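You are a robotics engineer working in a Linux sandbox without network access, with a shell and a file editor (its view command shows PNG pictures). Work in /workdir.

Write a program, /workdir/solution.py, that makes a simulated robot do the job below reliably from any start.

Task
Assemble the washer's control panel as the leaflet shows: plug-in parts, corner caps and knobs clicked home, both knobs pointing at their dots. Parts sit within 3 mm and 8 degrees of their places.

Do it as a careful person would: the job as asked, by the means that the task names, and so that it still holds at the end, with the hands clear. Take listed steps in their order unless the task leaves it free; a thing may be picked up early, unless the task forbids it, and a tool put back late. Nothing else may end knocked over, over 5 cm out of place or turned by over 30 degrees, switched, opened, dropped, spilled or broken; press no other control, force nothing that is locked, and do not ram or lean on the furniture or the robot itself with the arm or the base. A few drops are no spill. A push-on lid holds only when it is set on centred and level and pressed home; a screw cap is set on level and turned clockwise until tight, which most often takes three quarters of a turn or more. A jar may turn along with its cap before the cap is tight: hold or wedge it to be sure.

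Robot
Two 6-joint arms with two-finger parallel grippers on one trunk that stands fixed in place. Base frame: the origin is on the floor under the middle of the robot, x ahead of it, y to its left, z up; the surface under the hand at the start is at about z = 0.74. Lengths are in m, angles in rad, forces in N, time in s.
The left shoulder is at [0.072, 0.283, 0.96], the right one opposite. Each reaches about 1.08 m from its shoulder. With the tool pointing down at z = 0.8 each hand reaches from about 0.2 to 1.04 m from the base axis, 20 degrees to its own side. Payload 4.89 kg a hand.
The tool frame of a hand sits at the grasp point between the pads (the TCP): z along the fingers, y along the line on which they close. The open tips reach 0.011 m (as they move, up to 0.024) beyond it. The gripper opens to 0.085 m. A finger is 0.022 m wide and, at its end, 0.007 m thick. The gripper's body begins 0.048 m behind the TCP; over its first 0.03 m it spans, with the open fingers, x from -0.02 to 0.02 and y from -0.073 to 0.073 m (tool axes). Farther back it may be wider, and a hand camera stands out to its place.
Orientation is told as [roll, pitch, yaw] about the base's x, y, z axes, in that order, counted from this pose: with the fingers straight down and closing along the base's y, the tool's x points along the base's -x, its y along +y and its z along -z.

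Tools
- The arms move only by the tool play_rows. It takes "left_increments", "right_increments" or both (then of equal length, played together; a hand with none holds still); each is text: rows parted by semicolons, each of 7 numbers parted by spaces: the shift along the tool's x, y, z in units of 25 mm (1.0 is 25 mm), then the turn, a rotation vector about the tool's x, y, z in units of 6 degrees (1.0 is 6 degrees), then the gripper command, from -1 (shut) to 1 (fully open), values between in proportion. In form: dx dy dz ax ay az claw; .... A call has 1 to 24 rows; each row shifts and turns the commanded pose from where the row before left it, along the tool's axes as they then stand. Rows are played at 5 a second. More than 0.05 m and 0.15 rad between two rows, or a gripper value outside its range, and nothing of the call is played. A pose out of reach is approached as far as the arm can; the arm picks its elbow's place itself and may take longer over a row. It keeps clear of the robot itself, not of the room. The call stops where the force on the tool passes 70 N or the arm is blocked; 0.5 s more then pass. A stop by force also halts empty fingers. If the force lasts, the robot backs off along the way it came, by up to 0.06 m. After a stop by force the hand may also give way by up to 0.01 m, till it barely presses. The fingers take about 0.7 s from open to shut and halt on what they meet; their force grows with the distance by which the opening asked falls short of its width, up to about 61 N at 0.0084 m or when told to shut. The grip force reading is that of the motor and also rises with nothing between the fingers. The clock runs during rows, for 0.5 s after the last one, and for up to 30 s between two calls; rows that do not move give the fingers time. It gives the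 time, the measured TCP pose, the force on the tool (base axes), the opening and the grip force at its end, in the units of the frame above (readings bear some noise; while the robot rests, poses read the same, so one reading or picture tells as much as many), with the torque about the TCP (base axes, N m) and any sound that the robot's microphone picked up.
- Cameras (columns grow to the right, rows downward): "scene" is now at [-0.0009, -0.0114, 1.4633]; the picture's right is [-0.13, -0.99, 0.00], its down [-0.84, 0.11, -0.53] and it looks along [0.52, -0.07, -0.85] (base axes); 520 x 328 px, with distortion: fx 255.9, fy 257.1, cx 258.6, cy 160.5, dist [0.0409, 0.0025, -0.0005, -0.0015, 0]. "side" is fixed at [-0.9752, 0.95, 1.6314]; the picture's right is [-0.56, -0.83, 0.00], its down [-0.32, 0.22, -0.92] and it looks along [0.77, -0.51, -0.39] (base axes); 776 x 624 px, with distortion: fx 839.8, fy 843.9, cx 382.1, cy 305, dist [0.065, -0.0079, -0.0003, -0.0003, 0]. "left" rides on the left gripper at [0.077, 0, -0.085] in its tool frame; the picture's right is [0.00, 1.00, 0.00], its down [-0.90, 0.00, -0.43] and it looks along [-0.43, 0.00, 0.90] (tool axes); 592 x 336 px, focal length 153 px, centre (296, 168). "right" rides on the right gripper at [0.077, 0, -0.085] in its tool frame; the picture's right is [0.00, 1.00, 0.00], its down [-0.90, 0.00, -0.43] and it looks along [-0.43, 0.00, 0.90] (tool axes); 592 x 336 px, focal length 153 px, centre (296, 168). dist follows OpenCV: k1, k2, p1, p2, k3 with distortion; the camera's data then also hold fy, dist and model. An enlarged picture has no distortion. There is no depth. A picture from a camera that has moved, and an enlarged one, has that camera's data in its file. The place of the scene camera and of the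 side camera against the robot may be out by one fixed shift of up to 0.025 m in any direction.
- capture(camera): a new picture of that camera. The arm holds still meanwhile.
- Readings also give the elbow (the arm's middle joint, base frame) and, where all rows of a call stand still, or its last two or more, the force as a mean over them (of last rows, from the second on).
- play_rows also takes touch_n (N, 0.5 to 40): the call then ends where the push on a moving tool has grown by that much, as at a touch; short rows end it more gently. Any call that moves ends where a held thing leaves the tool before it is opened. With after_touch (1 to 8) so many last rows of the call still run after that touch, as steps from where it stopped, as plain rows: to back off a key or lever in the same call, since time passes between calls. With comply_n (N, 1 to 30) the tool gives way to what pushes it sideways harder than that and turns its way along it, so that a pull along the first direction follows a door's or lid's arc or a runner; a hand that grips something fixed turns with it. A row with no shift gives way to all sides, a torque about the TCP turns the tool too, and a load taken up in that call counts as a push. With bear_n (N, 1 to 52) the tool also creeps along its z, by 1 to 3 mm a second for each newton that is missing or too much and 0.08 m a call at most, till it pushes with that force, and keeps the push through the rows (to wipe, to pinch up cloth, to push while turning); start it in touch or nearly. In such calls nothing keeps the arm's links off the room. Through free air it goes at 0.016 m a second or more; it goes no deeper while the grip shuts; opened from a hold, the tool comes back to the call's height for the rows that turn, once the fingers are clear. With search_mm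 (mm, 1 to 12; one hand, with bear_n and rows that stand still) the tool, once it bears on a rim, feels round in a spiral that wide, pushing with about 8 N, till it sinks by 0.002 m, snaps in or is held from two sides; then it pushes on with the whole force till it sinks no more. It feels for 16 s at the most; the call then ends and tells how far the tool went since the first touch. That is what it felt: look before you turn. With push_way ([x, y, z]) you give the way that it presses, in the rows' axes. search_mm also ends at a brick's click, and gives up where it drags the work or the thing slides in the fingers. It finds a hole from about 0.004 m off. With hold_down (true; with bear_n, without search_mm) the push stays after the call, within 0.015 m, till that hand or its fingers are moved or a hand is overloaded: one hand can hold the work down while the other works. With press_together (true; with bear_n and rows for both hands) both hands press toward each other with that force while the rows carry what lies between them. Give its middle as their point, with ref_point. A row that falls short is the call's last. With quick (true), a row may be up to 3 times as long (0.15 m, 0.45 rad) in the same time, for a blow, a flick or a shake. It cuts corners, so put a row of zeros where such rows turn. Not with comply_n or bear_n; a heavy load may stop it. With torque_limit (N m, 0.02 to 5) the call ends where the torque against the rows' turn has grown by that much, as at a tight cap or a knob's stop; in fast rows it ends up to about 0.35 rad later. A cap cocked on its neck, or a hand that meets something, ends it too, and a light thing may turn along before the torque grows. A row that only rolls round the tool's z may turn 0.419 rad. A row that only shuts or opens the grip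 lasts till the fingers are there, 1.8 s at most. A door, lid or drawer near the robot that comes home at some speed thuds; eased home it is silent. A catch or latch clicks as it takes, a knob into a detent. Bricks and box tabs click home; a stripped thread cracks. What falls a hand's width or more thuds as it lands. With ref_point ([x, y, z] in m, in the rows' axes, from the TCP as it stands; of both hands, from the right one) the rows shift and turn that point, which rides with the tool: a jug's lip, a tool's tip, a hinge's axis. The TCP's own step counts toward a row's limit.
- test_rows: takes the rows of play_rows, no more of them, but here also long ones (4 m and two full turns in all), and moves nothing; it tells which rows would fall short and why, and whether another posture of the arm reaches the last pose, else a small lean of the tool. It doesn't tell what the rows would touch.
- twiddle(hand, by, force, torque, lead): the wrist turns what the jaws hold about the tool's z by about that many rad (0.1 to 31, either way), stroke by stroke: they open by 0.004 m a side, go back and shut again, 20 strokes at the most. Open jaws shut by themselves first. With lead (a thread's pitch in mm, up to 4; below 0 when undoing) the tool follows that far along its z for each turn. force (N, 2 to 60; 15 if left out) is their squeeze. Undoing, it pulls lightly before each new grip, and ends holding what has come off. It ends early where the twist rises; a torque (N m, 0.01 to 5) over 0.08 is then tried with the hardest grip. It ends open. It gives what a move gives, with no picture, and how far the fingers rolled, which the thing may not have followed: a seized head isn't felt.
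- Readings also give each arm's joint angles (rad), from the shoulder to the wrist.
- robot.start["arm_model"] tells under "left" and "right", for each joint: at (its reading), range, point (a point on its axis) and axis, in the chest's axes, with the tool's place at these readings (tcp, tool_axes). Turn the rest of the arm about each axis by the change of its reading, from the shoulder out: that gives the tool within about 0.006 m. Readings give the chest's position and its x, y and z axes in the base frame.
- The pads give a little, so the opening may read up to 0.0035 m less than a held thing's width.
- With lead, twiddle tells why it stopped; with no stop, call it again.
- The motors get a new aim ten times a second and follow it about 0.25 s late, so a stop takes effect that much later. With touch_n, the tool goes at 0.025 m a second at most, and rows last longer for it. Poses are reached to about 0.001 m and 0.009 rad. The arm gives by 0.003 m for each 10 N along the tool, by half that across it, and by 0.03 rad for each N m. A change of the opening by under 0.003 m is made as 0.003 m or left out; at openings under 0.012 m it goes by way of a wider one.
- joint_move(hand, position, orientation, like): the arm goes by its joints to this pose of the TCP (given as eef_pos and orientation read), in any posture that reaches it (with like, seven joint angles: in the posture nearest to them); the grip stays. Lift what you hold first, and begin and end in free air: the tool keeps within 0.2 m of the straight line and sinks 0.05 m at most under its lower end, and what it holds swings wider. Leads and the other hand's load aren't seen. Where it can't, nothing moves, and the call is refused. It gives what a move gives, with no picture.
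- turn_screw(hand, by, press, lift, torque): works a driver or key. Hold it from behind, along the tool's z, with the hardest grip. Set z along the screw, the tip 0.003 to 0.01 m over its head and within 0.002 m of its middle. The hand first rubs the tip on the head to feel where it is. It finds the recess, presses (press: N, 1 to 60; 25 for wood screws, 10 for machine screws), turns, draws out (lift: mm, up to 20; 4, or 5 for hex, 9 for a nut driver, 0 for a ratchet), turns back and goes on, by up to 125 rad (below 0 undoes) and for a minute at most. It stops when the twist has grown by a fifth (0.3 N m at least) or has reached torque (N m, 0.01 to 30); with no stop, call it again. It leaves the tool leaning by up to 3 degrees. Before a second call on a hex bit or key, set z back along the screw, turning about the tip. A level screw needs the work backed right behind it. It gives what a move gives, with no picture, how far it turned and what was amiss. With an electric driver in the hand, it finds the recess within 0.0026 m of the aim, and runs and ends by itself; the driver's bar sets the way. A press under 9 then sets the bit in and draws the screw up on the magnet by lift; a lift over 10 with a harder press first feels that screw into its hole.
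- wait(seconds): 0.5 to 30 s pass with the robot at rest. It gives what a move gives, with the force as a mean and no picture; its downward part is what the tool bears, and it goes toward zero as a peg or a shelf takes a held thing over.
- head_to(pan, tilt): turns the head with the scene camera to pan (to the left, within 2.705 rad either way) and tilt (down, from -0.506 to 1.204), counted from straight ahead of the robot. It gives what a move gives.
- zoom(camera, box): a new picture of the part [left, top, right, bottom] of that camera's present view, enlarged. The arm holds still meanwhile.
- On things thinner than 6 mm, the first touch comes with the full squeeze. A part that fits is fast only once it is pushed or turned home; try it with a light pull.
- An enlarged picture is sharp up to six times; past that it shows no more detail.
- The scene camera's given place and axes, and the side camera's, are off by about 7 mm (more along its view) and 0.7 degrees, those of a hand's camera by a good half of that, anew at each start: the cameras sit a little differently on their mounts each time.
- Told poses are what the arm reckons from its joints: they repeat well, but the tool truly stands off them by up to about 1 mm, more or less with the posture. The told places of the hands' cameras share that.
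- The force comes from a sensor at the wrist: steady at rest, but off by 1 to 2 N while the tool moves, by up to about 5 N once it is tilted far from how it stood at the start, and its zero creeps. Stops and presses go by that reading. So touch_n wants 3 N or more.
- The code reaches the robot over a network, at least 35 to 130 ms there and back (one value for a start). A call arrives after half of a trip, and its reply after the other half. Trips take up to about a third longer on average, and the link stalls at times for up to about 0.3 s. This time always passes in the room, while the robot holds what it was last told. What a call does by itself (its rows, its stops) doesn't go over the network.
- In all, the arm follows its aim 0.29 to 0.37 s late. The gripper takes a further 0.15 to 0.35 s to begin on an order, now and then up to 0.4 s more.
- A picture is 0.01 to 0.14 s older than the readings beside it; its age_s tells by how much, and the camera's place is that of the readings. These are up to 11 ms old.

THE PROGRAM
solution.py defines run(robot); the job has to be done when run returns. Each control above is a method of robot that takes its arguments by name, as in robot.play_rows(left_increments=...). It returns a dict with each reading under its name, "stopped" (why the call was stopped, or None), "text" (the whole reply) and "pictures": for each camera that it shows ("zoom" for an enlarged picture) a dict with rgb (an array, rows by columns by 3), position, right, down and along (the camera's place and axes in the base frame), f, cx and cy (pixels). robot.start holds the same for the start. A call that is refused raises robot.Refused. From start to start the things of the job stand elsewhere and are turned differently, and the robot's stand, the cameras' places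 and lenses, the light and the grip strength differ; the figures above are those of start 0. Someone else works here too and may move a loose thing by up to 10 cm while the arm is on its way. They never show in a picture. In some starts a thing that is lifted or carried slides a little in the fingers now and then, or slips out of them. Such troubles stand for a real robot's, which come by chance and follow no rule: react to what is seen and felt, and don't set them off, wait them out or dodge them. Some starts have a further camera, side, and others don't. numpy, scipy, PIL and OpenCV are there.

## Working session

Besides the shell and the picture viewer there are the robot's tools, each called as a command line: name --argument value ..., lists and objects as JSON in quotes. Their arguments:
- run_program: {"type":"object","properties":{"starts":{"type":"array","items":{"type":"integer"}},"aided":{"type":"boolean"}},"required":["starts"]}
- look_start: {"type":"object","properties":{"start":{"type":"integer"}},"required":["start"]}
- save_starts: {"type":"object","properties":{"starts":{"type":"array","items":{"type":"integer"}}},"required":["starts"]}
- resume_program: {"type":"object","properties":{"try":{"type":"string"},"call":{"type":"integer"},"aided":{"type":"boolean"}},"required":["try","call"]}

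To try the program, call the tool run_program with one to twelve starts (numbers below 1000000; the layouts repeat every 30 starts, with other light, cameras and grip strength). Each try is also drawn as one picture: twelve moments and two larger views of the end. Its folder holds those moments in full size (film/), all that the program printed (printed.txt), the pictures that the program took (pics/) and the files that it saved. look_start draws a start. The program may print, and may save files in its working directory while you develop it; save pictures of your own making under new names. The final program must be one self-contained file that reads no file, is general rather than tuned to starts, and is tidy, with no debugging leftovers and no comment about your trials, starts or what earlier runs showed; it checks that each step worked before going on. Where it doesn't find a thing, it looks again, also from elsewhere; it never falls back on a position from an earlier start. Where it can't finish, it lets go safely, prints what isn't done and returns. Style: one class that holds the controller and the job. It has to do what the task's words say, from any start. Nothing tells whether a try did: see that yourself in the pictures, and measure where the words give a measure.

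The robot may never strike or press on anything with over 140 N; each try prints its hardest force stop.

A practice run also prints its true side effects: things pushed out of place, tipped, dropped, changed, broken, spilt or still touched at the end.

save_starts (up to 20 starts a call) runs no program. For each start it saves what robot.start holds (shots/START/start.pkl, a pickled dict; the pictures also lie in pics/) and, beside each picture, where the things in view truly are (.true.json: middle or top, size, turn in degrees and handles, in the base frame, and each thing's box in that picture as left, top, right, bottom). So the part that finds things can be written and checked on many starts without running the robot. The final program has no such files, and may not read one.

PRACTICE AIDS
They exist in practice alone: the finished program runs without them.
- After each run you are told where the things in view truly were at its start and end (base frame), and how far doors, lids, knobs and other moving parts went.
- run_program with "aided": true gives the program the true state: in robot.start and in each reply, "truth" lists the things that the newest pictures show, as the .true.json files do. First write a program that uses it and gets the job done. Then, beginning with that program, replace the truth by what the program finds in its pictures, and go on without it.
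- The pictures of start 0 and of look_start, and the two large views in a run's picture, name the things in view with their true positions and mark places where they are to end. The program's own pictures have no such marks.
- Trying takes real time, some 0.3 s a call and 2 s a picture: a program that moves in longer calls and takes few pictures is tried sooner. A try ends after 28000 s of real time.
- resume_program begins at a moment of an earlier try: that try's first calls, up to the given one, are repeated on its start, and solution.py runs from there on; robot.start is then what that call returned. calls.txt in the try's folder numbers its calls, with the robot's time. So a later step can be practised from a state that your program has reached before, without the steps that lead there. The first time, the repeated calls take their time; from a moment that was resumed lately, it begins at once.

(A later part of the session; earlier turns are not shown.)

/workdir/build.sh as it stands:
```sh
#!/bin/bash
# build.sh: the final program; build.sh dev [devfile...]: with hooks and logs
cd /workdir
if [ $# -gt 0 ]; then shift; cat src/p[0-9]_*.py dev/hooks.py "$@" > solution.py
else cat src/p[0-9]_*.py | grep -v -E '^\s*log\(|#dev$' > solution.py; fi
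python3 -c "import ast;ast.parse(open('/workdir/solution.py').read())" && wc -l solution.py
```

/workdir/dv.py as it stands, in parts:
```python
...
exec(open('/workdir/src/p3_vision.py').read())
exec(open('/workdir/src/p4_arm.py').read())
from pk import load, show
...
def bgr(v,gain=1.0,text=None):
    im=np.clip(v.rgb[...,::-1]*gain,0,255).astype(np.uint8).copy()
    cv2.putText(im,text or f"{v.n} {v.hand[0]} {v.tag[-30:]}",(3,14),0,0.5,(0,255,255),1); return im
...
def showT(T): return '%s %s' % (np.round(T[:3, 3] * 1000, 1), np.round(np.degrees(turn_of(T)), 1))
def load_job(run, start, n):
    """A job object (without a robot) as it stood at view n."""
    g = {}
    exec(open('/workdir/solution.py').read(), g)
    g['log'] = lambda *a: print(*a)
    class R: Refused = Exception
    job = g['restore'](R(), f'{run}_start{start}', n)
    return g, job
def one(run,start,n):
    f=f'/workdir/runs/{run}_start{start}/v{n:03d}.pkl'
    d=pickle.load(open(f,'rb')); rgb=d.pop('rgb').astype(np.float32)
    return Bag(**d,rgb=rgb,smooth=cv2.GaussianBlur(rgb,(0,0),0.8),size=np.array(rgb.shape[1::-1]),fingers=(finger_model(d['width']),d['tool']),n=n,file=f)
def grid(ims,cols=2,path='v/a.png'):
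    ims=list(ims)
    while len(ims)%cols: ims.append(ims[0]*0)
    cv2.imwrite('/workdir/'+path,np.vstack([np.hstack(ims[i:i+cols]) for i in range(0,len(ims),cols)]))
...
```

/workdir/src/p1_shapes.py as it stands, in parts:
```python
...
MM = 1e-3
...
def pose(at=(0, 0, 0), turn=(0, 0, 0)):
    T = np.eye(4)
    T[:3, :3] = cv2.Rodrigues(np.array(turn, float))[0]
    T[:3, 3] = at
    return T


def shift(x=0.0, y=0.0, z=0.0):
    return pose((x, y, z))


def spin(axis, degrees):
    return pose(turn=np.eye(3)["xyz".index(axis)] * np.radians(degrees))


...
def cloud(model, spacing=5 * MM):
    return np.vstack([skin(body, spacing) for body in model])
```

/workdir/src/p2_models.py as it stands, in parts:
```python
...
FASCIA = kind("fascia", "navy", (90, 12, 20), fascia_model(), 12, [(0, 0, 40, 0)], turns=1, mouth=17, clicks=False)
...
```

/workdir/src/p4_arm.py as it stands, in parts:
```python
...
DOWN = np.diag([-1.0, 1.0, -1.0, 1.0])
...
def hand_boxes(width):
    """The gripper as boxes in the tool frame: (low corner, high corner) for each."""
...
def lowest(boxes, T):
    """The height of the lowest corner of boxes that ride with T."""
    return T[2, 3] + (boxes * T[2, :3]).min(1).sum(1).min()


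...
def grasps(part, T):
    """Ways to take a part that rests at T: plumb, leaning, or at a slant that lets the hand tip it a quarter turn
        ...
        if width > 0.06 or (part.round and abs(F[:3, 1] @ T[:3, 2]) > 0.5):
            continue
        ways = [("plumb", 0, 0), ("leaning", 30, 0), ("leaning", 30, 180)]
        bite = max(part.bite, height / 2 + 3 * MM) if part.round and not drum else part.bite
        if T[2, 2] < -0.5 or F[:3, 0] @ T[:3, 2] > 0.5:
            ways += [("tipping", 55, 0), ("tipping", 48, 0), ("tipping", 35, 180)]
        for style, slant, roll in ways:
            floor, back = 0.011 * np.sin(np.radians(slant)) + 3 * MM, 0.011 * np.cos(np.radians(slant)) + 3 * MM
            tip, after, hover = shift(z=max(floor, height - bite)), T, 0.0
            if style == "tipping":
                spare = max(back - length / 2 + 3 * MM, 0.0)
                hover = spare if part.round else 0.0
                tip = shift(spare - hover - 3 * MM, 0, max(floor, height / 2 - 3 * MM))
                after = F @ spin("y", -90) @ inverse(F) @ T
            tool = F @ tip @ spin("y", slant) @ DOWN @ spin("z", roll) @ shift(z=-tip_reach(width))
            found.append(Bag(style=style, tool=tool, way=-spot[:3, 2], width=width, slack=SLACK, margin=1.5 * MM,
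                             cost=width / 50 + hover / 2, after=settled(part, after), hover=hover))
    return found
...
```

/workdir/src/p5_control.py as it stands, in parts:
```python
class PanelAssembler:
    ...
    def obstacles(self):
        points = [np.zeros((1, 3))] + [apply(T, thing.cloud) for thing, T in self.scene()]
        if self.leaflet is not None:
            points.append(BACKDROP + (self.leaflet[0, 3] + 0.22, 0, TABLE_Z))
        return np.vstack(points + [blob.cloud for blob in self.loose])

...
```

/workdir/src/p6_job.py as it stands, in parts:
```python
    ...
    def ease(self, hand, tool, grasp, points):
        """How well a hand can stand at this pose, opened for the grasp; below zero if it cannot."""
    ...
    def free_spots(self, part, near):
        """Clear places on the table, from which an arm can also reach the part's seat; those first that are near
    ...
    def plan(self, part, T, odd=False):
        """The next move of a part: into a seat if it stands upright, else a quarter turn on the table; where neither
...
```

View /workdir/v/a.png

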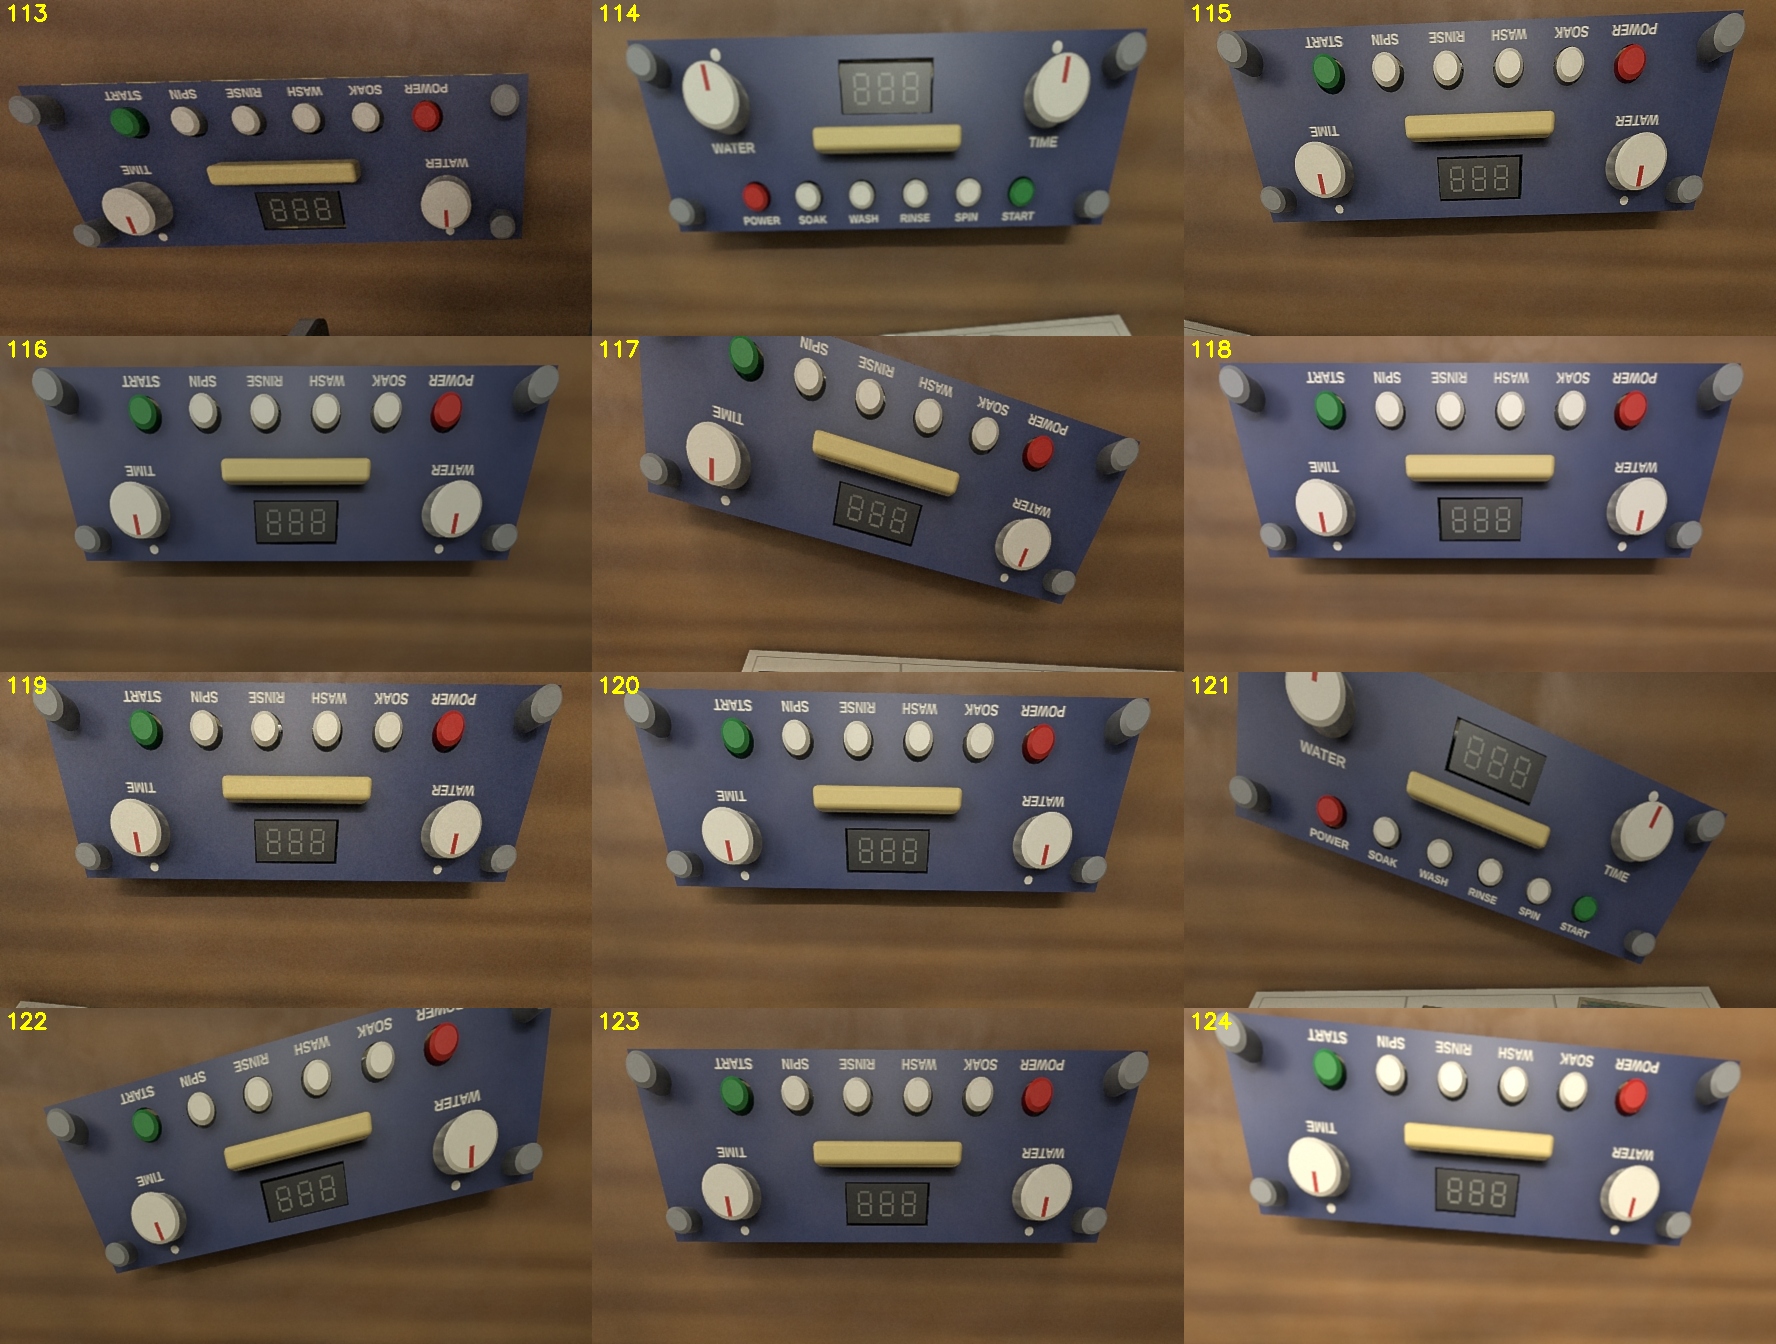

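```bash
cd /workdir && head -3 runs/035_start115/calls.txt; awk '$2>835 && $2<1060' runs/035_start115/calls.txt | cut -c1-170 | awk '{printf "%s | ", $0} NR%4==0{print ""}' | head -40; grep -c . runs/035_start115/calls.txt; awk 'NF>4' runs/035_start115/calls.txt | head; ls runs | grep -E "start(25|55|85|115)$"; for r in $(ls runs | grep -E "start(25|55|85)$"); do echo $r; grep -E "fascia" runs/$r/log.txt | grep -E "PLAN|TROUBLE|DROP" | cut -c1-200; done
```

```text
1 3.5 s play_rows
2 6.4 s play_rows
3 6.5 s zoom
547 837.7 s play_rows | 548 839.4 s play_rows | 549 840.4 s play_rows | 550 843.3 s play_rows | 
551 843.4 s zoom | 552 845.6 s play_rows | 553 845.7 s zoom | 554 847.9 s play_rows | 
555 848.0 s zoom | 556 851.7 s play_rows | 557 851.8 s zoom | 558 854.3 s play_rows | 
559 854.4 s zoom | 560 860.2 s play_rows | 561 860.3 s zoom | 562 861.4 s play_rows | 
563 862.5 s play_rows | 564 865.3 s play_rows | 565 869.2 s play_rows | 566 869.3 s zoom | 
567 872.4 s play_rows | 568 872.5 s zoom | 569 874.3 s play_rows | 570 874.4 s zoom | 
571 876.9 s play_rows | 572 876.9 s zoom | 573 882.0 s play_rows | 574 882.0 s zoom | 
575 883.2 s play_rows | 576 886.0 s play_rows | 577 889.9 s play_rows | 578 891.0 s play_rows | 
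579 891.1 s zoom | 580 894.2 s play_rows | 581 894.3 s zoom | 582 896.1 s play_rows | 
583 896.2 s zoom | 584 898.5 s play_rows | 585 898.6 s zoom | 586 910.6 s play_rows | 
587 910.7 s zoom | 588 911.8 s play_rows | 589 912.9 s play_rows | 590 915.4 s play_rows | 
591 916.9 s play_rows | 592 919.3 s play_rows | 593 921.6 s play_rows | 594 923.0 s play_rows | 
595 924.1 s play_rows | 596 927.9 s play_rows | 597 927.9 s zoom | 598 930.5 s play_rows | 
599 930.6 s zoom | 600 935.7 s play_rows | 601 935.8 s zoom | 602 936.9 s play_rows | 
603 939.7 s play_rows | 604 943.6 s play_rows | 605 943.7 s zoom | 606 947.1 s play_rows | 
607 947.2 s zoom | 608 949.0 s play_rows | 609 949.1 s zoom | 610 951.7 s play_rows | 
611 951.7 s zoom | 612 956.8 s play_rows | 613 956.9 s zoom | 614 958.0 s play_rows | 
615 959.1 s play_rows | 616 962.0 s play_rows | 617 965.9 s play_rows | 618 965.9 s zoom | 
619 969.4 s play_rows | 620 969.5 s zoom | 621 971.2 s play_rows | 622 971.3 s zoom | 
623 973.8 s play_rows | 624 973.9 s zoom | 625 978.9 s play_rows | 626 979.0 s zoom | 
627 980.1 s play_rows | 628 981.2 s play_rows | 629 984.0 s play_rows | 630 987.9 s play_rows | 
631 989.0 s play_rows | 632 989.0 s zoom | 633 992.4 s play_rows | 634 993.5 s play_rows | 
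635 993.6 s zoom | 636 995.4 s play_rows | 637 995.5 s zoom | 638 997.8 s play_rows | 
639 997.9 s zoom | 640 1003.4 s play_rows | 641 1003.5 s zoom | 642 1006.6 s play_rows | 
643 1006.7 s zoom | 644 1012.3 s play_rows | 645 1012.4 s zoom | 646 1016.8 s play_rows | 
647 1016.9 s zoom | 648 1018.0 s play_rows | 649 1019.1 s play_rows | 650 1021.6 s play_rows | 
651 1023.3 s play_rows | 652 1028.8 s play_rows | 653 1031.7 s play_rows | 654 1032.8 s play_rows | 
655 1035.0 s play_rows | 656 1036.5 s play_rows | 657 1037.6 s play_rows | 658 1041.5 s play_rows | 
659 1041.6 s zoom | 660 1044.2 s play_rows | 661 1044.2 s zoom | 662 1049.1 s play_rows | 
663 1049.2 s zoom | 664 1050.3 s play_rows | 665 1051.4 s play_rows | 666 1053.9 s play_rows | 
667 1055.6 s play_rows | 668 1055.6 s zoom | 669 1058.5 s play_rows | 670 1058.6 s zoom | 
671 1058.9 s zoom | 879
024_start55
025_start85
035_start115
024_start55
025_start85
 860.1 c555 TROUBLE fascia no arm can take it from where it is
 897.4 c571 PLAN fascia leaning right [ 327.8 -356.4  740.8] [-0.1 -0.2 88.6] -> [ 347.8 -336.5  740. ] [ -0.    0.  -91.4] score 14.5 w 12.0 +9.0
 929.1 c585 PLAN fascia plumb right [ 347.6 -336.   740. ] [ -0.   -0.  -91.1] -> [ 515.8 -116.9  780. ] [  0.    0.  -88.6] score 10.4 w 12.0 +9.0
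 941.2 c592 DROP fascia [ 347.6 -337.1  820.8] [  0.1  -0.1 -90.9] on board [ 216.  -173.6   80.8] [ 0.1 -0.  -2.4]
 943.0 c593 TROUBLE fascia it slipped out of the fingers
 959.8 c605 PLAN fascia plumb right [ 359.2 -298.5  740. ] [  0.    0.  -86.9] -> [ 516.2 -116.6  780. ] [  0.    0.  -88.5] score 10.7 w 12.0 +9.0
```

```bash
cd /workdir && python3 - <<'E'
import glob,re
# in the logged (dev) tries: was every clicking part confirmed with a click heard?
tot=0; silent=[]
for f in sorted(glob.glob('runs/0{29,31}_start*/log.txt'.replace('{29,31}','[23][0-9]'))):
    if not re.search(r'runs/0(24|25|29|31)_',f): continue
    name=None; snap=False; lines=open(f).read().split('\n')
    for i,l in enumerate(lines):
        m=re.search(r'PLAN (.*?) (plumb|tipping|odd|leaning)',l)
        if m: name=m.group(1); snap=False
        if 'snap' in l: snap=True
        if ' seen ' in l and name and 'button' not in name and name!='fascia':
            ok='TROUBLE' not in lines[i+1]
            if ok:
                tot+=1
                if not snap: silent.append((f,name,l[:120]))
print(tot,len(silent)); print(*silent,sep='\n')
E
```

```text
512 1
('runs/025_start82/log.txt', 'display', ' 874.6 c468 seen 145 3 [ 1.1 -0.5  0. ] [0.  0.  0.1] 0.27 [ 1.6 -0.5  1.2] [ 0.  0. -3.]')
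```

```bash
cd /workdir && cp solution.py final_035.py && cat > solution.py <<'E'
import numpy as np
from scipy.spatial.transform import Rotation
def run(robot):
    s = robot.start
    keys = ['right_eef_pos', 'right_orientation', 'right_contact_force', 'right_torque', 'right_joint angles', 'right_elbow', 'right_grip_width']
    print({k: s.get(k) for k in keys})
    R = Rotation.from_euler('xyz', s['right_orientation']).as_matrix() @ np.diag([-1., 1, -1])
    d = R.T @ np.array([0, 0, -0.035 / 9]) / 0.025
    claw = 2 * 0.021 / 0.0852 - 1
    r = robot.play_rows(right_increments=';'.join(['%f %f %f 0 0 0 %f' % (*d, claw)] * 9), touch_n=4.0)
    print(r['text'][:1500])
    robot.capture(camera='scene'); robot.capture(camera='right')
    print({k: robot.wait(seconds=1).get(k) for k in keys[:4]})
E
```

```text
(no output)
```

resume_program --try "035_start115" --call 563

```text
start 115: the program ran to its end; ended at 872 s after 7 calls; force stops 0; side effects: none; picture: runs/036_start115/film.png
truly, at the start (base frame, m): control board middle [0.515, -0.117, 0.768], turned -89.0 degrees; power button middle [0.562, -0.326, 0.756], turned -179.0 degrees; programme button middle [0.614, -0.113, 0.756], turned -34.0 degrees; programme button middle [0.516, -0.431, 0.756], turned 180.0 degrees; programme button middle [0.61, -0.243, 0.756], turned -28.0 degrees; programme button middle [0.492, -0.491, 0.756], turned 80.0 degrees; start button middle [0.419, -0.512, 0.756], turned -127.0 degrees; panel fascia middle [0.328, -0.357, 0.75], turned 88.0 degrees; motor relay middle [0.37, 0.243, 0.748], turned 152.0 degrees; pump relay middle [0.594, 0.161, 0.748], turned -101.0 degrees; valve relay middle [0.517, 0.214, 0.748], turned 15.0 degrees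; fuse carrier middle [0.356, 0.148, 0.745], turned 122.0 degrees; display module middle [0.459, 0.076, 0.752], turned -27.0 degrees; round buzzer middle [0.428, -0.141, 0.749], turned -82.0 degrees; corner cap middle [0.354, -0.118, 0.748], turned 2.0 degrees; corner cap middle [0.41, 0.166, 0.748], turned -43.0 degrees
truly, at the end (base frame, m): control board middle [0.516, -0.117, 0.768], turned -89.0 degrees; power button middle [0.484, -0.028, 0.774], turned -148.0 degrees; programme button middle [0.485, -0.1, 0.774], turned -33.0 degrees; programme button middle [0.485, -0.064, 0.774], turned -89.0 degrees; programme button middle [0.487, -0.172, 0.774], turned -27.0 degrees; programme button middle [0.486, -0.136, 0.774], turned 171.0 degrees; start button middle [0.488, -0.208, 0.774], turned -66.0 degrees; panel fascia middle [0.328, -0.357, 0.75], turned 88.0 degrees; motor relay middle [0.538, -0.055, 0.763], turned -89.0 degrees; pump relay middle [0.541, -0.179, 0.763], turned -89.0 degrees; valve relay middle [0.506, 0.004, 0.763], turned 91.0 degrees; fuse carrier middle [0.514, -0.197, 0.763], turned -89.0 degrees; display module middle [0.544, -0.117, 0.767], turned -88.0 degrees; round buzzer middle [0.513, -0.24, 0.762], turned -111.0 degrees; corner cap middle [0.354, -0.118, 0.748], turned 2.0 degrees; corner cap middle [0.41, 0.166, 0.748], turned -43.0 degrees
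{'right_eef_pos': [0.3286, -0.3449, 0.8046], 'right_orientation': [-0.003, 0.524, 1.534], 'right_contact_force': [0.6, -1.1, 0.9], 'right_torque': [0.21, 0.05, -0.05], 'right_joint angles': [0.213, 0.099, 0.0, 2.604, 2.564, 2.079, -1.286], 'right_elbow': [0.1, -0.4041, 1.383], 'right_grip_width': 0.0208}
clock: 865.3
left_eef_pos: [0.3601, 0.6511, 1.0701]
left_orientation: [0.002, 0.0, 1.021]
left_contact_force: [0.6, 0.0, 0.1]
left_torque: [0.01, 0.08, 0.03]
left_grip_width: 0.0853
left_grasp_force: 0.0
left_joint angles: [-1.016, -0.321, 0.0, 2.023, 1.702, 1.573, 0.005]
left_elbow: [-0.0051, 0.3022, 1.3631]
right_eef_pos: [0.3282, -0.3453, 0.7704]
right_orientation: [-0.002, 0.524, 1.534]
right_contact_force: [0.8, -1.2, 0.8]
right_torque: [0.22, 0.09, -0.06]
right_grip_width: 0.0208
right_grasp_force: 0.1
right_joint angles: [0.213, 0.25, 0.0, 2.625, 2.737, 2.079, -1.286]
right_elbow: [0.1612, -0.391, 1.3721]
right joints allow a turn about the tool's z of: [4.363, -1.745]
chest position: [0.0001, 0.0001, 0.96]
chest axes: [[1.0, 0.0, 0.0], [0.0, 1.0, 0.0], [0.0, 0.0, 1.0]]
head pan, tilt: [-0.316, 1.007]
stopped in row 9 (right hand): the force on the tool changed by as much as was asked; the commanded pose now lies on the row's line, as far along as the tool got
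{'right_eef_pos': [0.3282, -0.3454, 0.7704], 'right_orientation': [-0.003, 0.524, 1.534], 'right_contact_force': [0.8, -1.3, 0.4], 'right_torque': [0.22, 0.08, -0.06]}
```

```bash
cd /workdir && cp final_035.py solution.py && ls runs | tail -2 && ls runs/036_start115/pics
```

```text
035_start124
036_start115
617_scene.json
617_scene.png
618_right.json
618_right.png
```

```bash
cd /workdir && python3 - <<'E'
from dv import *
T=pose([0.3282,-0.3453,0.7704]); T[:3,:3]=Rotation.from_euler('xyz',[-0.002,0.524,1.534]).as_matrix(); T=T@DOWN
print('lowest finger corner', lowest(hand_boxes(0.0208),T))
F=shift(0.328,-0.357,0.74)@spin('z',88)
for g in grasps(FASCIA,F)[:3]: print(g.style, round(lowest(hand_boxes(g.width+g.slack),g.tool),4))
im=cv2.imread('runs/036_start115/pics/618_right.png'); cv2.imwrite('v/a.png',cv2.resize(im[100:336,150:450],None,fx=3,fy=3,interpolation=cv2.INTER_CUBIC))
E
```

```text
lowest finger corner 0.7437325282345693
plumb 0.7482
leaning 0.7432
leaning 0.7432
```

View /workdir/v/a.png

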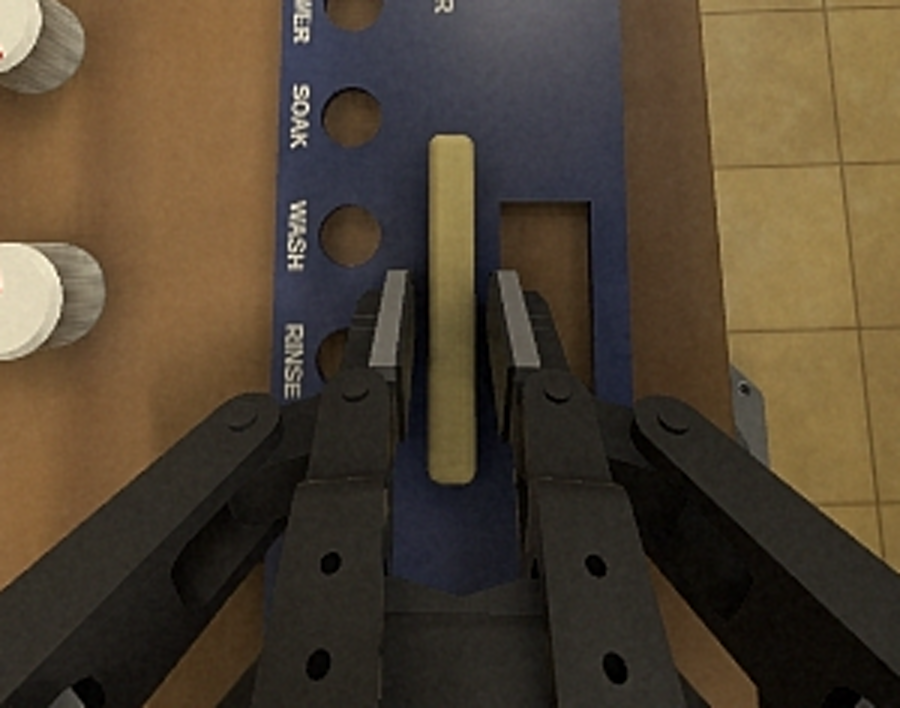

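```bash
cd /workdir && python3 - <<'E'
p='src/p4_arm.py'; s=open(p).read()
a="""            tip, after, hover = shift(z=max(floor, height - bite)), T, 0.0
"""
assert a in s
s=s.replace(a,"""            floor += 4 * MM * (part is FASCIA)  # its plate lies under the fingers
"""+a)
open(p,'w').write(s)
E
python3 - <<'E'
from dv import *
F=shift(0.328,-0.357,0.74)@spin('z',88)
for g in grasps(FASCIA,F)[:3]: print(g.style, round(lowest(hand_boxes(g.width+g.slack),g.tool),4))
E
./build.sh dev
```

```text
plumb 0.7482
leaning 0.7472
leaning 0.7472
1818 solution.py
```

run_program --starts '[115,145,175]'

```text
start 115: the program ran to its end; ended at 1053 s after 713 calls; force stops 0; side effects: none; picture: runs/037_start115/film.png
truly, at the start (base frame, m): control board middle [0.515, -0.117, 0.768], turned -89.0 degrees; power button middle [0.562, -0.326, 0.756], turned -179.0 degrees; programme button middle [0.614, -0.113, 0.756], turned -34.0 degrees; programme button middle [0.516, -0.431, 0.756], turned 180.0 degrees; programme button middle [0.61, -0.243, 0.756], turned -28.0 degrees; programme button middle [0.492, -0.491, 0.756], turned 80.0 degrees; start button middle [0.419, -0.512, 0.756], turned -127.0 degrees; panel fascia middle [0.328, -0.357, 0.75], turned 88.0 degrees; motor relay middle [0.37, 0.243, 0.748], turned 152.0 degrees; pump relay middle [0.594, 0.161, 0.748], turned -101.0 degrees; valve relay middle [0.517, 0.214, 0.748], turned 15.0 degrees; fuse carrier middle [0.356, 0.148, 0.745], turned 122.0 degrees; display module middle [0.459, 0.076, 0.752], turned -27.0 degrees; round buzzer middle [0.428, -0.141, 0.749], turned -82.0 degrees; corner cap middle [0.354, -0.118, 0.748], turned 2.0 degrees; corner cap middle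 [0.41, 0.166, 0.748], turned -43.0 degrees
truly, at the end (base frame, m): control board middle [0.515, -0.118, 0.768], turned -89.0 degrees; power button middle [0.484, -0.029, 0.774], turned -148.0 degrees; programme button middle [0.485, -0.101, 0.774], turned -33.0 degrees; programme button middle [0.485, -0.065, 0.774], turned -89.0 degrees; programme button middle [0.486, -0.173, 0.774], turned -27.0 degrees; programme button middle [0.486, -0.136, 0.774], turned 171.0 degrees; start button middle [0.487, -0.208, 0.774], turned -66.0 degrees; panel fascia middle [0.516, -0.118, 0.79], turned -89.0 degrees; motor relay middle [0.538, -0.055, 0.763], turned -90.0 degrees; pump relay middle [0.54, -0.179, 0.763], turned -90.0 degrees; valve relay middle [0.507, 0.004, 0.763], turned 90.0 degrees; fuse carrier middle [0.512, -0.198, 0.763], turned -89.0 degrees; display module middle [0.543, -0.117, 0.767], turned 91.0 degrees; round buzzer middle [0.511, -0.24, 0.762], turned -112.0 degrees; corner cap middle [0.475, 0.017, 0.792], turned 3.0 degrees; corner cap middle [0.555, -0.253, 0.792], turned -73.0 degrees
The panel is assembled.

start 145: the program ran to its end; ended at 1284 s after 837 calls; force stops 0; side effects: none; picture: runs/037_start145/film.png
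truly, at the start (base frame, m): control board middle [0.515, -0.117, 0.768], turned -89.0 degrees; power button middle [0.562, -0.326, 0.756], turned -179.0 degrees; programme button middle [0.614, -0.113, 0.756], turned -34.0 degrees; programme button middle [0.516, -0.431, 0.756], turned 180.0 degrees; programme button middle [0.61, -0.243, 0.756], turned -28.0 degrees; programme button middle [0.492, -0.491, 0.756], turned 80.0 degrees; start button middle [0.419, -0.512, 0.756], turned -127.0 degrees; panel fascia middle [0.328, -0.357, 0.75], turned 88.0 degrees; motor relay middle [0.37, 0.243, 0.748], turned 152.0 degrees; pump relay middle [0.594, 0.161, 0.748], turned -101.0 degrees; valve relay middle [0.517, 0.214, 0.748], turned 15.0 degrees; fuse carrier middle [0.356, 0.148, 0.745], turned 122.0 degrees; display module middle [0.459, 0.076, 0.752], turned -27.0 degrees; round buzzer middle [0.428, -0.141, 0.749], turned -82.0 degrees; corner cap middle [0.354, -0.118, 0.748], turned 2.0 degrees; corner cap middle [0.41, 0.166, 0.748], turned -43.0 degrees
truly, at the end (base frame, m): control board middle [0.515, -0.117, 0.768], turned -89.0 degrees; power button middle [0.483, -0.027, 0.774], turned -148.0 degrees; programme button middle [0.485, -0.099, 0.774], turned -33.0 degrees; programme button middle [0.484, -0.064, 0.774], turned -90.0 degrees; programme button middle [0.485, -0.136, 0.774], turned 28.0 degrees; programme button middle [0.486, -0.172, 0.774], turned 170.0 degrees; start button middle [0.486, -0.208, 0.774], turned -66.0 degrees; panel fascia middle [0.516, -0.117, 0.79], turned -89.0 degrees; motor relay middle [0.538, -0.055, 0.763], turned -90.0 degrees; pump relay middle [0.54, -0.179, 0.763], turned -89.0 degrees; valve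 relay middle [0.507, 0.005, 0.763], turned 91.0 degrees; fuse carrier middle [0.512, -0.197, 0.763], turned -89.0 degrees; display module middle [0.543, -0.117, 0.767], turned -89.0 degrees; round buzzer middle [0.511, -0.239, 0.762], turned -112.0 degrees; corner cap middle [0.479, -0.254, 0.792], turned -27.0 degrees; corner cap middle [0.555, -0.252, 0.792], turned -73.0 degrees
white button: it is no longer where it was
fascia: no arm can take it from where it is
fascia: no arm can take it from where it is
fascia: no arm can take it from where it is
fascia: no arm can take it from where it is
fascia: no arm can take it from where it is
fascia: no arm can take it from where it is
fascia: no arm can take it from where it is
fascia: no arm can take it from where it is
fascia: no arm can take it from where it is
fascia: the right arm did not get there (it fell short)
The panel is assembled.

start 175: the program ran to its end; ended at 1138 s after 746 calls; force stops 0; side effects: none; picture: runs/037_start175/film.png
truly, at the start (base frame, m): control board middle [0.515, -0.117, 0.768], turned -89.0 degrees; power button middle [0.562, -0.326, 0.756], turned -179.0 degrees; programme button middle [0.614, -0.113, 0.756], turned -34.0 degrees; programme button middle [0.516, -0.431, 0.756], turned 180.0 degrees; programme button middle [0.61, -0.243, 0.756], turned -28.0 degrees; programme button middle [0.492, -0.491, 0.756], turned 80.0 degrees; start button middle [0.419, -0.512, 0.756], turned -127.0 degrees; panel fascia middle [0.328, -0.357, 0.75], turned 88.0 degrees; motor relay middle [0.37, 0.243, 0.748], turned 152.0 degrees; pump relay middle [0.594, 0.161, 0.748], turned -101.0 degrees; valve relay middle [0.517, 0.214, 0.748], turned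 15.0 degrees; fuse carrier middle [0.356, 0.148, 0.745], turned 122.0 degrees; display module middle [0.459, 0.076, 0.752], turned -27.0 degrees; round buzzer middle [0.428, -0.141, 0.749], turned -82.0 degrees; corner cap middle [0.354, -0.118, 0.748], turned 2.0 degrees; corner cap middle [0.41, 0.166, 0.748], turned -43.0 degrees
truly, at the end (base frame, m): control board middle [0.515, -0.117, 0.768], turned -89.0 degrees; power button middle [0.484, -0.028, 0.774], turned -147.0 degrees; programme button middle [0.485, -0.1, 0.774], turned -32.0 degrees; programme button middle [0.485, -0.136, 0.774], turned -89.0 degrees; programme button middle [0.486, -0.172, 0.774], turned -27.0 degrees; programme button middle [0.484, -0.064, 0.774], turned 171.0 degrees; start button middle [0.486, -0.208, 0.774], turned -65.0 degrees; panel fascia middle [0.515, -0.117, 0.79], turned -89.0 degrees; motor relay middle [0.538, -0.055, 0.763], turned -90.0 degrees; pump relay middle [0.54, -0.179, 0.763], turned -89.0 degrees; valve relay middle [0.506, 0.005, 0.763], turned 91.0 degrees; fuse carrier middle [0.513, -0.197, 0.763], turned -89.0 degrees; display module middle [0.543, -0.117, 0.767], turned -89.0 degrees; round buzzer middle [0.511, -0.239, 0.762], turned -111.0 degrees; corner cap middle [0.48, -0.254, 0.792], turned -27.0 degrees; corner cap middle [0.55, 0.019, 0.792], turned -43.0 degrees
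The panel is assembled.
```

```bash
cd /workdir; for r in runs/037_start*; do echo $r; sed -n '/PLAN fascia\|TROUBLE fascia/,/PLAN corner/p' $r/log.txt | grep -E "PLAN|TROUBLE|down|gripped|put|seen|inspect" | cut -c1-190; grep TROUBLE $r/log.txt; echo snaps $(grep -c snap $r/log.txt); done
```

```text
runs/037_start115
 725.4 c488 PLAN fascia leaning right [ 327.6 -356.7  740. ] [ 0.   0.  88.2] -> [ 347.6 -316.7  740. ] [ 0.   0.  88.2] score 14.2 w 12.0 +9.0
 735.0 c492   down [-0.6 -0.4  0.5] [ 0.2  0.  -0.2]
 736.5 c493 gripped 0.012 53.8 [0.9, -0.6, 1.0]
 742.0 c495 put True [-0.4 -0.5 -0.1] [0.  0.1 0. ] 0.012 [0.4, -0.9, 0.9]
 750.8 c501 PLAN fascia plumb right [ 348.  -317.1  740. ] [ 0.   0.  88.2] -> [ 514.5 -117.7  780. ] [  0.    0.  -88.9] score 10.5 w 12.0 +9.0
 759.4 c505   down [-0.5 -0.6  0.5] [0.2 0.3 0.1]
 760.9 c506 gripped 0.012 53.9 [0.7, -1.5, 0.9]
 786.5 c523 seen 192 3 [0.8 0.4 0. ] [ 0.   0.  -0.2] 0.87 [-0.1 -0.3  0.1] [-0.2  0.1 -0. ]
 789.7 c526 PLAN corner cap plumb right [ 354. -118.  740.] [0. 0. 0.] -> [474.9  17.  784. ] [0. 0. 1.] score 12.4 w 16.0 +9.0
snaps 12
runs/037_start145
 757.7 c516 TROUBLE fascia no arm can take it from where it is
 779.1 c527 TROUBLE fascia no arm can take it from where it is
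 796.6 c535 TROUBLE fascia no arm can take it from where it is
 816.4 c545 TROUBLE fascia no arm can take it from where it is
 834.1 c553 TROUBLE fascia no arm can take it from where it is
 853.1 c562 TROUBLE fascia no arm can take it from where it is
 870.9 c570 TROUBLE fascia no arm can take it from where it is
 888.8 c578 TROUBLE fascia no arm can take it from where it is
 908.7 c588 TROUBLE fascia no arm can take it from where it is
 941.3 c603 inspect fascia 233 2 0.96 [ 327.3 -357.4  740.8] [-0.1 -0.2 88.1] [ 323. -359.  770.]
 941.3 c603 PLAN fascia leaning right [ 327.3 -357.4  740.8] [-0.1 -0.2 88.1] -> [ 287.3 -217.4  740. ] [-0.  -0.  -1.9] score 13.0 w 12.0 +9.0
 951.6 c608   down [-0.5 -0.2  0.2] [-0.  -0.  -0.2]
 953.2 c609 gripped 0.0121 60.8 [-0.9, 0.3, 0.5]
 960.6 c612 TROUBLE fascia the right arm did not get there (it fell short)
 966.4 c616 put True [ 3.2 -0.1 24.6] [ 0.  -0.8 -0. ] 0.0121 [0.5, -0.2, 5.2]
 992.4 c632 inspect fascia 240 3 0.89 [ 287.6 -217.5  771.9] [ 0.1 11.8 -2.4] [ 288. -218.  790.]
 992.4 c632 PLAN fascia plumb right [ 287.6 -217.5  771.9] [ 0.1 11.8 -2.4] -> [ 515.  -118.4  780. ] [  0.   0. -89.] score 8.6 w 12.0 +9.0
1003.6 c637   down [-0.3  0.4 -0.3] [0.2 0.2 0.2]
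1005.0 c638 gripped 0.0121 60.8 [-1.6, 0.0, 1.5]
1029.8 c658 seen 250 3 [-0.1  0.9  0. ] [ 0.   0.  -0.1] 0.89 [-0.1 -0.1  0.2] [-0.2 -0.  -0. ]
1033.1 c661 PLAN corner cap plumb right [422.5 -37.7 740. ] [0. 0. 0.] -> [475.5  17.6 784. ] [ 0.   0.  30.9] score 13.3 w 16.0 +9.0
 595.5 c391 TROUBLE white button it is no longer where it was
 757.7 c516 TROUBLE fascia no arm can take it from where it is
 779.1 c527 TROUBLE fascia no arm can take it from where it is
 796.6 c535 TROUBLE fascia no arm can take it from where it is
 816.4 c545 TROUBLE fascia no arm can take it from where it is
 834.1 c553 TROUBLE fascia no arm can take it from where it is
 853.1 c562 TROUBLE fascia no arm can take it from where it is
 870.9 c570 TROUBLE fascia no arm can take it from where it is
 888.8 c578 TROUBLE fascia no arm can take it from where it is
 908.7 c588 TROUBLE fascia no arm can take it from where it is
 960.6 c612 TROUBLE fascia the right arm did not get there (it fell short)
snaps 12
runs/037_start175
 793.2 c526 PLAN fascia leaning right [ 327.7 -356.6  740. ] [ 0.   0.  88.3] -> [ 347.7 -316.6  740. ] [ 0.   0.  88.3] score 14.2 w 12.0 +9.0
 803.9 c531   down [-1.2  0.5 -0.4] [0.2 0.  0.2]
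 805.6 c532 gripped 0.0121 48.5 [-1.5, 0.1, 1.9]
 811.3 c534 put True [-1.5  0.4  0.4] [0.2 0.1 0.1] 0.0121 [-1.6, -0.1, 1.9]
 821.7 c541 PLAN fascia plumb right [ 347.2 -317.2  740. ] [ 0.   0.  88.8] -> [ 515.1 -117.1  780. ] [  0.    0.  -88.7] score 10.5 w 12.0 +9.0
 831.6 c546   down [-0.2  0.4  0. ] [0.1 0.  0.2]
 833.4 c547 gripped 0.0121 48.7 [0.3, 0.3, 0.6]
 861.4 c566 seen 206 3 [-0.1  0.1  0. ] [ 0.   0.  -0.1] 0.89 [ 0.1 -0.1  0. ] [ 0.1 -0.   0. ]
 864.3 c569 PLAN corner cap plumb right [422.4 -36.7 740. ] [0. 0. 0.] -> [474.6  18.5 784. ] [ 0.  0. 31.] score 13.3 w 16.0 +9.0
snaps 12
```

```bash
cd /workdir; sed -n '/c505/,/c634/p' runs/037_start145/log.txt | cut -c1-200 | head -60; python3 - <<'E'
from dv import *
for n in range(196,242):
    v=one('037',145,n); print(n,v.call,v.tag,v.hand, end=' | ')
E
```

```text
196 523 recover/survey/scan right | 197 525 do_step/recover/find_fascia right | 198 527 do_step/recover/find_fascia right | 199 529 do_step/recover/find_board right | 200 531 recover/survey/scan right | 201 533 do_step/recover/find_fascia right | 202 535 do_step/recover/find_fascia right | 203 537 do_step/recover/find_board right | 204 539 do_step/recover/find_board right | 205 541 recover/survey/scan right | 206 543 do_step/recover/find_fascia right | 207 545 do_step/recover/find_fascia right | 208 547 do_step/recover/find_board right | 209 549 recover/survey/scan right | 210 551 do_step/recover/find_fascia right | 211 553 do_step/recover/find_fascia right | 212 555 do_step/recover/find_board right | 213 557 recover/survey/scan right | 214 559 do_step/recover/find_fascia right | 215 562 do_step/recover/find_fascia right | 216 564 do_step/recover/find_board right | 217 566 recover/survey/scan right | 218 568 do_step/recover/find_fascia right |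 219 570 do_step/recover/find_fascia right | 220 572 do_step/recover/find_board right | 221 574 recover/survey/scan right | 222 576 do_step/recover/find_fascia right | 223 578 do_step/recover/find_fascia right | 224 581 do_step/recover/find_board right | 225 584 recover/survey/scan right | 226 586 do_step/recover/find_fascia right | 227 588 do_step/recover/find_fascia right | 228 590 do_step/recover/find_board right | 229 592 do_step/recover/find_board right | 230 594 recover/survey/scan right | 231 596 do_step/recover/find_fascia right | 232 598 do_step/recover/find_fascia right | 233 600 recover/find_fascia/inspect right | 234 603 recover/find_fascia/inspect right | 235 605 recover/advance/pick right | 236 620 do_step/recover/find_board right | 237 622 recover/survey/scan right | 238 624 do_step/recover/find_fascia right | 239 626 do_step/recover/find_fascia right | 240 628 recover/find_fascia/inspect right | 241 630 recover/find_fascia/inspect right | 
```

```bash
cd /workdir && awk '$1>740 && $1<995' runs/037_start145/log.txt | cut -c1-200 | head -24; cat > t23.py <<'E'
from dv import *
import sys
n=int(sys.argv[1])
g,job=load_job('037',145,n)
F=g['FASCIA']
T=shift(0.3276,-0.3567,0.74)@spin('z',88.2)
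job.fascia=None
print('loose',[(np.round(b.place,3).tolist(),len(b.cloud),np.round(np.ptp(b.cloud,axis=0),3).tolist(),round(b.cloud[:,2].max(),3)) for b in job.loose])
pts=job.obstacles()
for gr in g['grasps'](F,T):
    print(gr.style,[round(job.ease(h,gr.tool,gr,pts),4) for h in job.base], [g['links'](job.base[h],gr.tool) is not None for h in job.base])
spots=job.free_spots(F,g['middle_of'](F,T)); print(np.round(spots,2).tolist())
try:
    m=job.plan(F,T); print(m.style,showT(m.goal))
except RuntimeError as e: print(e)
E
python3 t23.py 198; python3 - <<'E'
from dv import *
grid([bgr(one('037',145,n)) for n in (196,198,236,239)])
E
```

```text
 740.8 c503     ~ None stopped in row 13 (right hand): TOUCH
 740.8 c503   push 4 [-0.4 -0.3 -0.1] [-0.2  0.2 -0.1] [0.5, 0.1, 0.4] 0.016
 750.7 c511 seen 189 3 [0.3 0.  0. ] [0. 0. 0.] 0.87 [-0.3  0.3 -0.1] [0. 0. 0.]
 755.5 c514 fascia 0.93 [ 327.4 -357.6  740. ] [ 0.   0.  88.1]
 757.7 c516 fascia 0.94 [ 327.1 -357.1  740. ] [ 0.   0.  88.1]
 757.7 c516 TROUBLE fascia no arm can take it from where it is
 776.6 c525 fascia 0.94 [ 327.2 -357.5  740. ] [ 0.   0.  88.1]
 779.1 c527 fascia 0.93 [ 327.4 -357.4  740. ] [ 0.   0.  88.1]
 779.1 c527 TROUBLE fascia no arm can take it from where it is
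 794.2 c533 fascia 0.94 [ 326.9 -357.4  740. ] [ 0.   0.  88.1]
 796.6 c535 fascia 0.94 [ 327.4 -357.5  740. ] [ 0.   0.  88.1]
 796.6 c535 TROUBLE fascia no arm can take it from where it is
 813.9 c543 fascia 0.94 [ 327.3 -357.3  740. ] [ 0.   0.  88.1]
 816.4 c545 fascia 0.93 [ 327.2 -357.5  740. ] [ 0.   0.  88.1]
 816.4 c545 TROUBLE fascia no arm can take it from where it is
 831.6 c551 fascia 0.94 [ 327.  -357.5  740. ] [ 0.   0.  88.1]
 834.1 c553 fascia 0.93 [ 327.3 -357.6  740. ] [ 0.   0.  88.1]
 834.1 c553 TROUBLE fascia no arm can take it from where it is
 849.4 c559 fascia 0.94 [ 327.1 -357.4  740. ] [ 0.   0.  88.1]
 853.1 c562 fascia 0.95 [ 327.4 -357.4  740. ] [ 0.   0.  88.1]
 853.1 c562 TROUBLE fascia no arm can take it from where it is
 868.5 c568 fascia 0.94 [ 327.4 -357.4  740. ] [ 0.   0.  88.1]
 870.9 c570 fascia 0.94 [ 327.3 -357.5  740. ] [ 0.   0.  88.1]
 870.9 c570 TROUBLE fascia no arm can take it from where it is
loose [([0.353, -0.121, 0.752], 51, [0.016, 0.019, 0.028], np.float64(0.772)), ([0.447, -0.362, 0.752], 93, [0.037, 0.031, 0.028], np.float64(0.772)), ([0.456, -0.44, 0.752], 96, [0.039, 0.031, 0.028], np.float64(0.772)), ([0.423, -0.04, 0.752], 48, [0.016, 0.019, 0.028], np.float64(0.772)), ([0.411, 0.166, 0.752], 48, [0.018, 0.016, 0.028], np.float64(0.772)), ([0.34, 0.102, 0.752], 42, [0.014, 0.018, 0.028], np.float64(0.772)), ([0.22, -0.047, 0.752], 180, [0.039, 0.073, 0.028], np.float64(0.772)), ([0.295, -0.221, 0.752], 138, [0.048, 0.051, 0.028], np.float64(0.772)), ([0.308, -0.253, 0.752], 30, [0.01, 0.01, 0.028], np.float64(0.772)), ([0.365, -0.222, 0.752], 126, [0.046, 0.048, 0.028], np.float64(0.772)), ([0.357, -0.265, 0.752], 42, [0.015, 0.016, 0.028], np.float64(0.772)), ([0.213, 0.214, 0.752], 174, [0.049, 0.073, 0.028],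 np.float64(0.772))]
plumb [-1.0, -1.0] [True, False]
leaning [-1.0, np.float64(0.0083)] [True, True]
leaning [-1.0, np.float64(0.0082)] [True, True]
plumb [-1.0, -1.0] [True, False]
leaning [-1.0, -1.0] [False, False]
leaning [-1.0, -1.0] [False, False]
[[0.31, -0.36], [0.37, -0.34], [0.41, -0.3], [0.55, -0.36], [0.41, -0.16], [0.49, -0.32], [0.55, 0.16], [0.33, -0.02], [0.29, -0.3], [0.51, 0.12], [0.41, -0.1], [0.51, -0.4]]
no arm can take it from where it is
```

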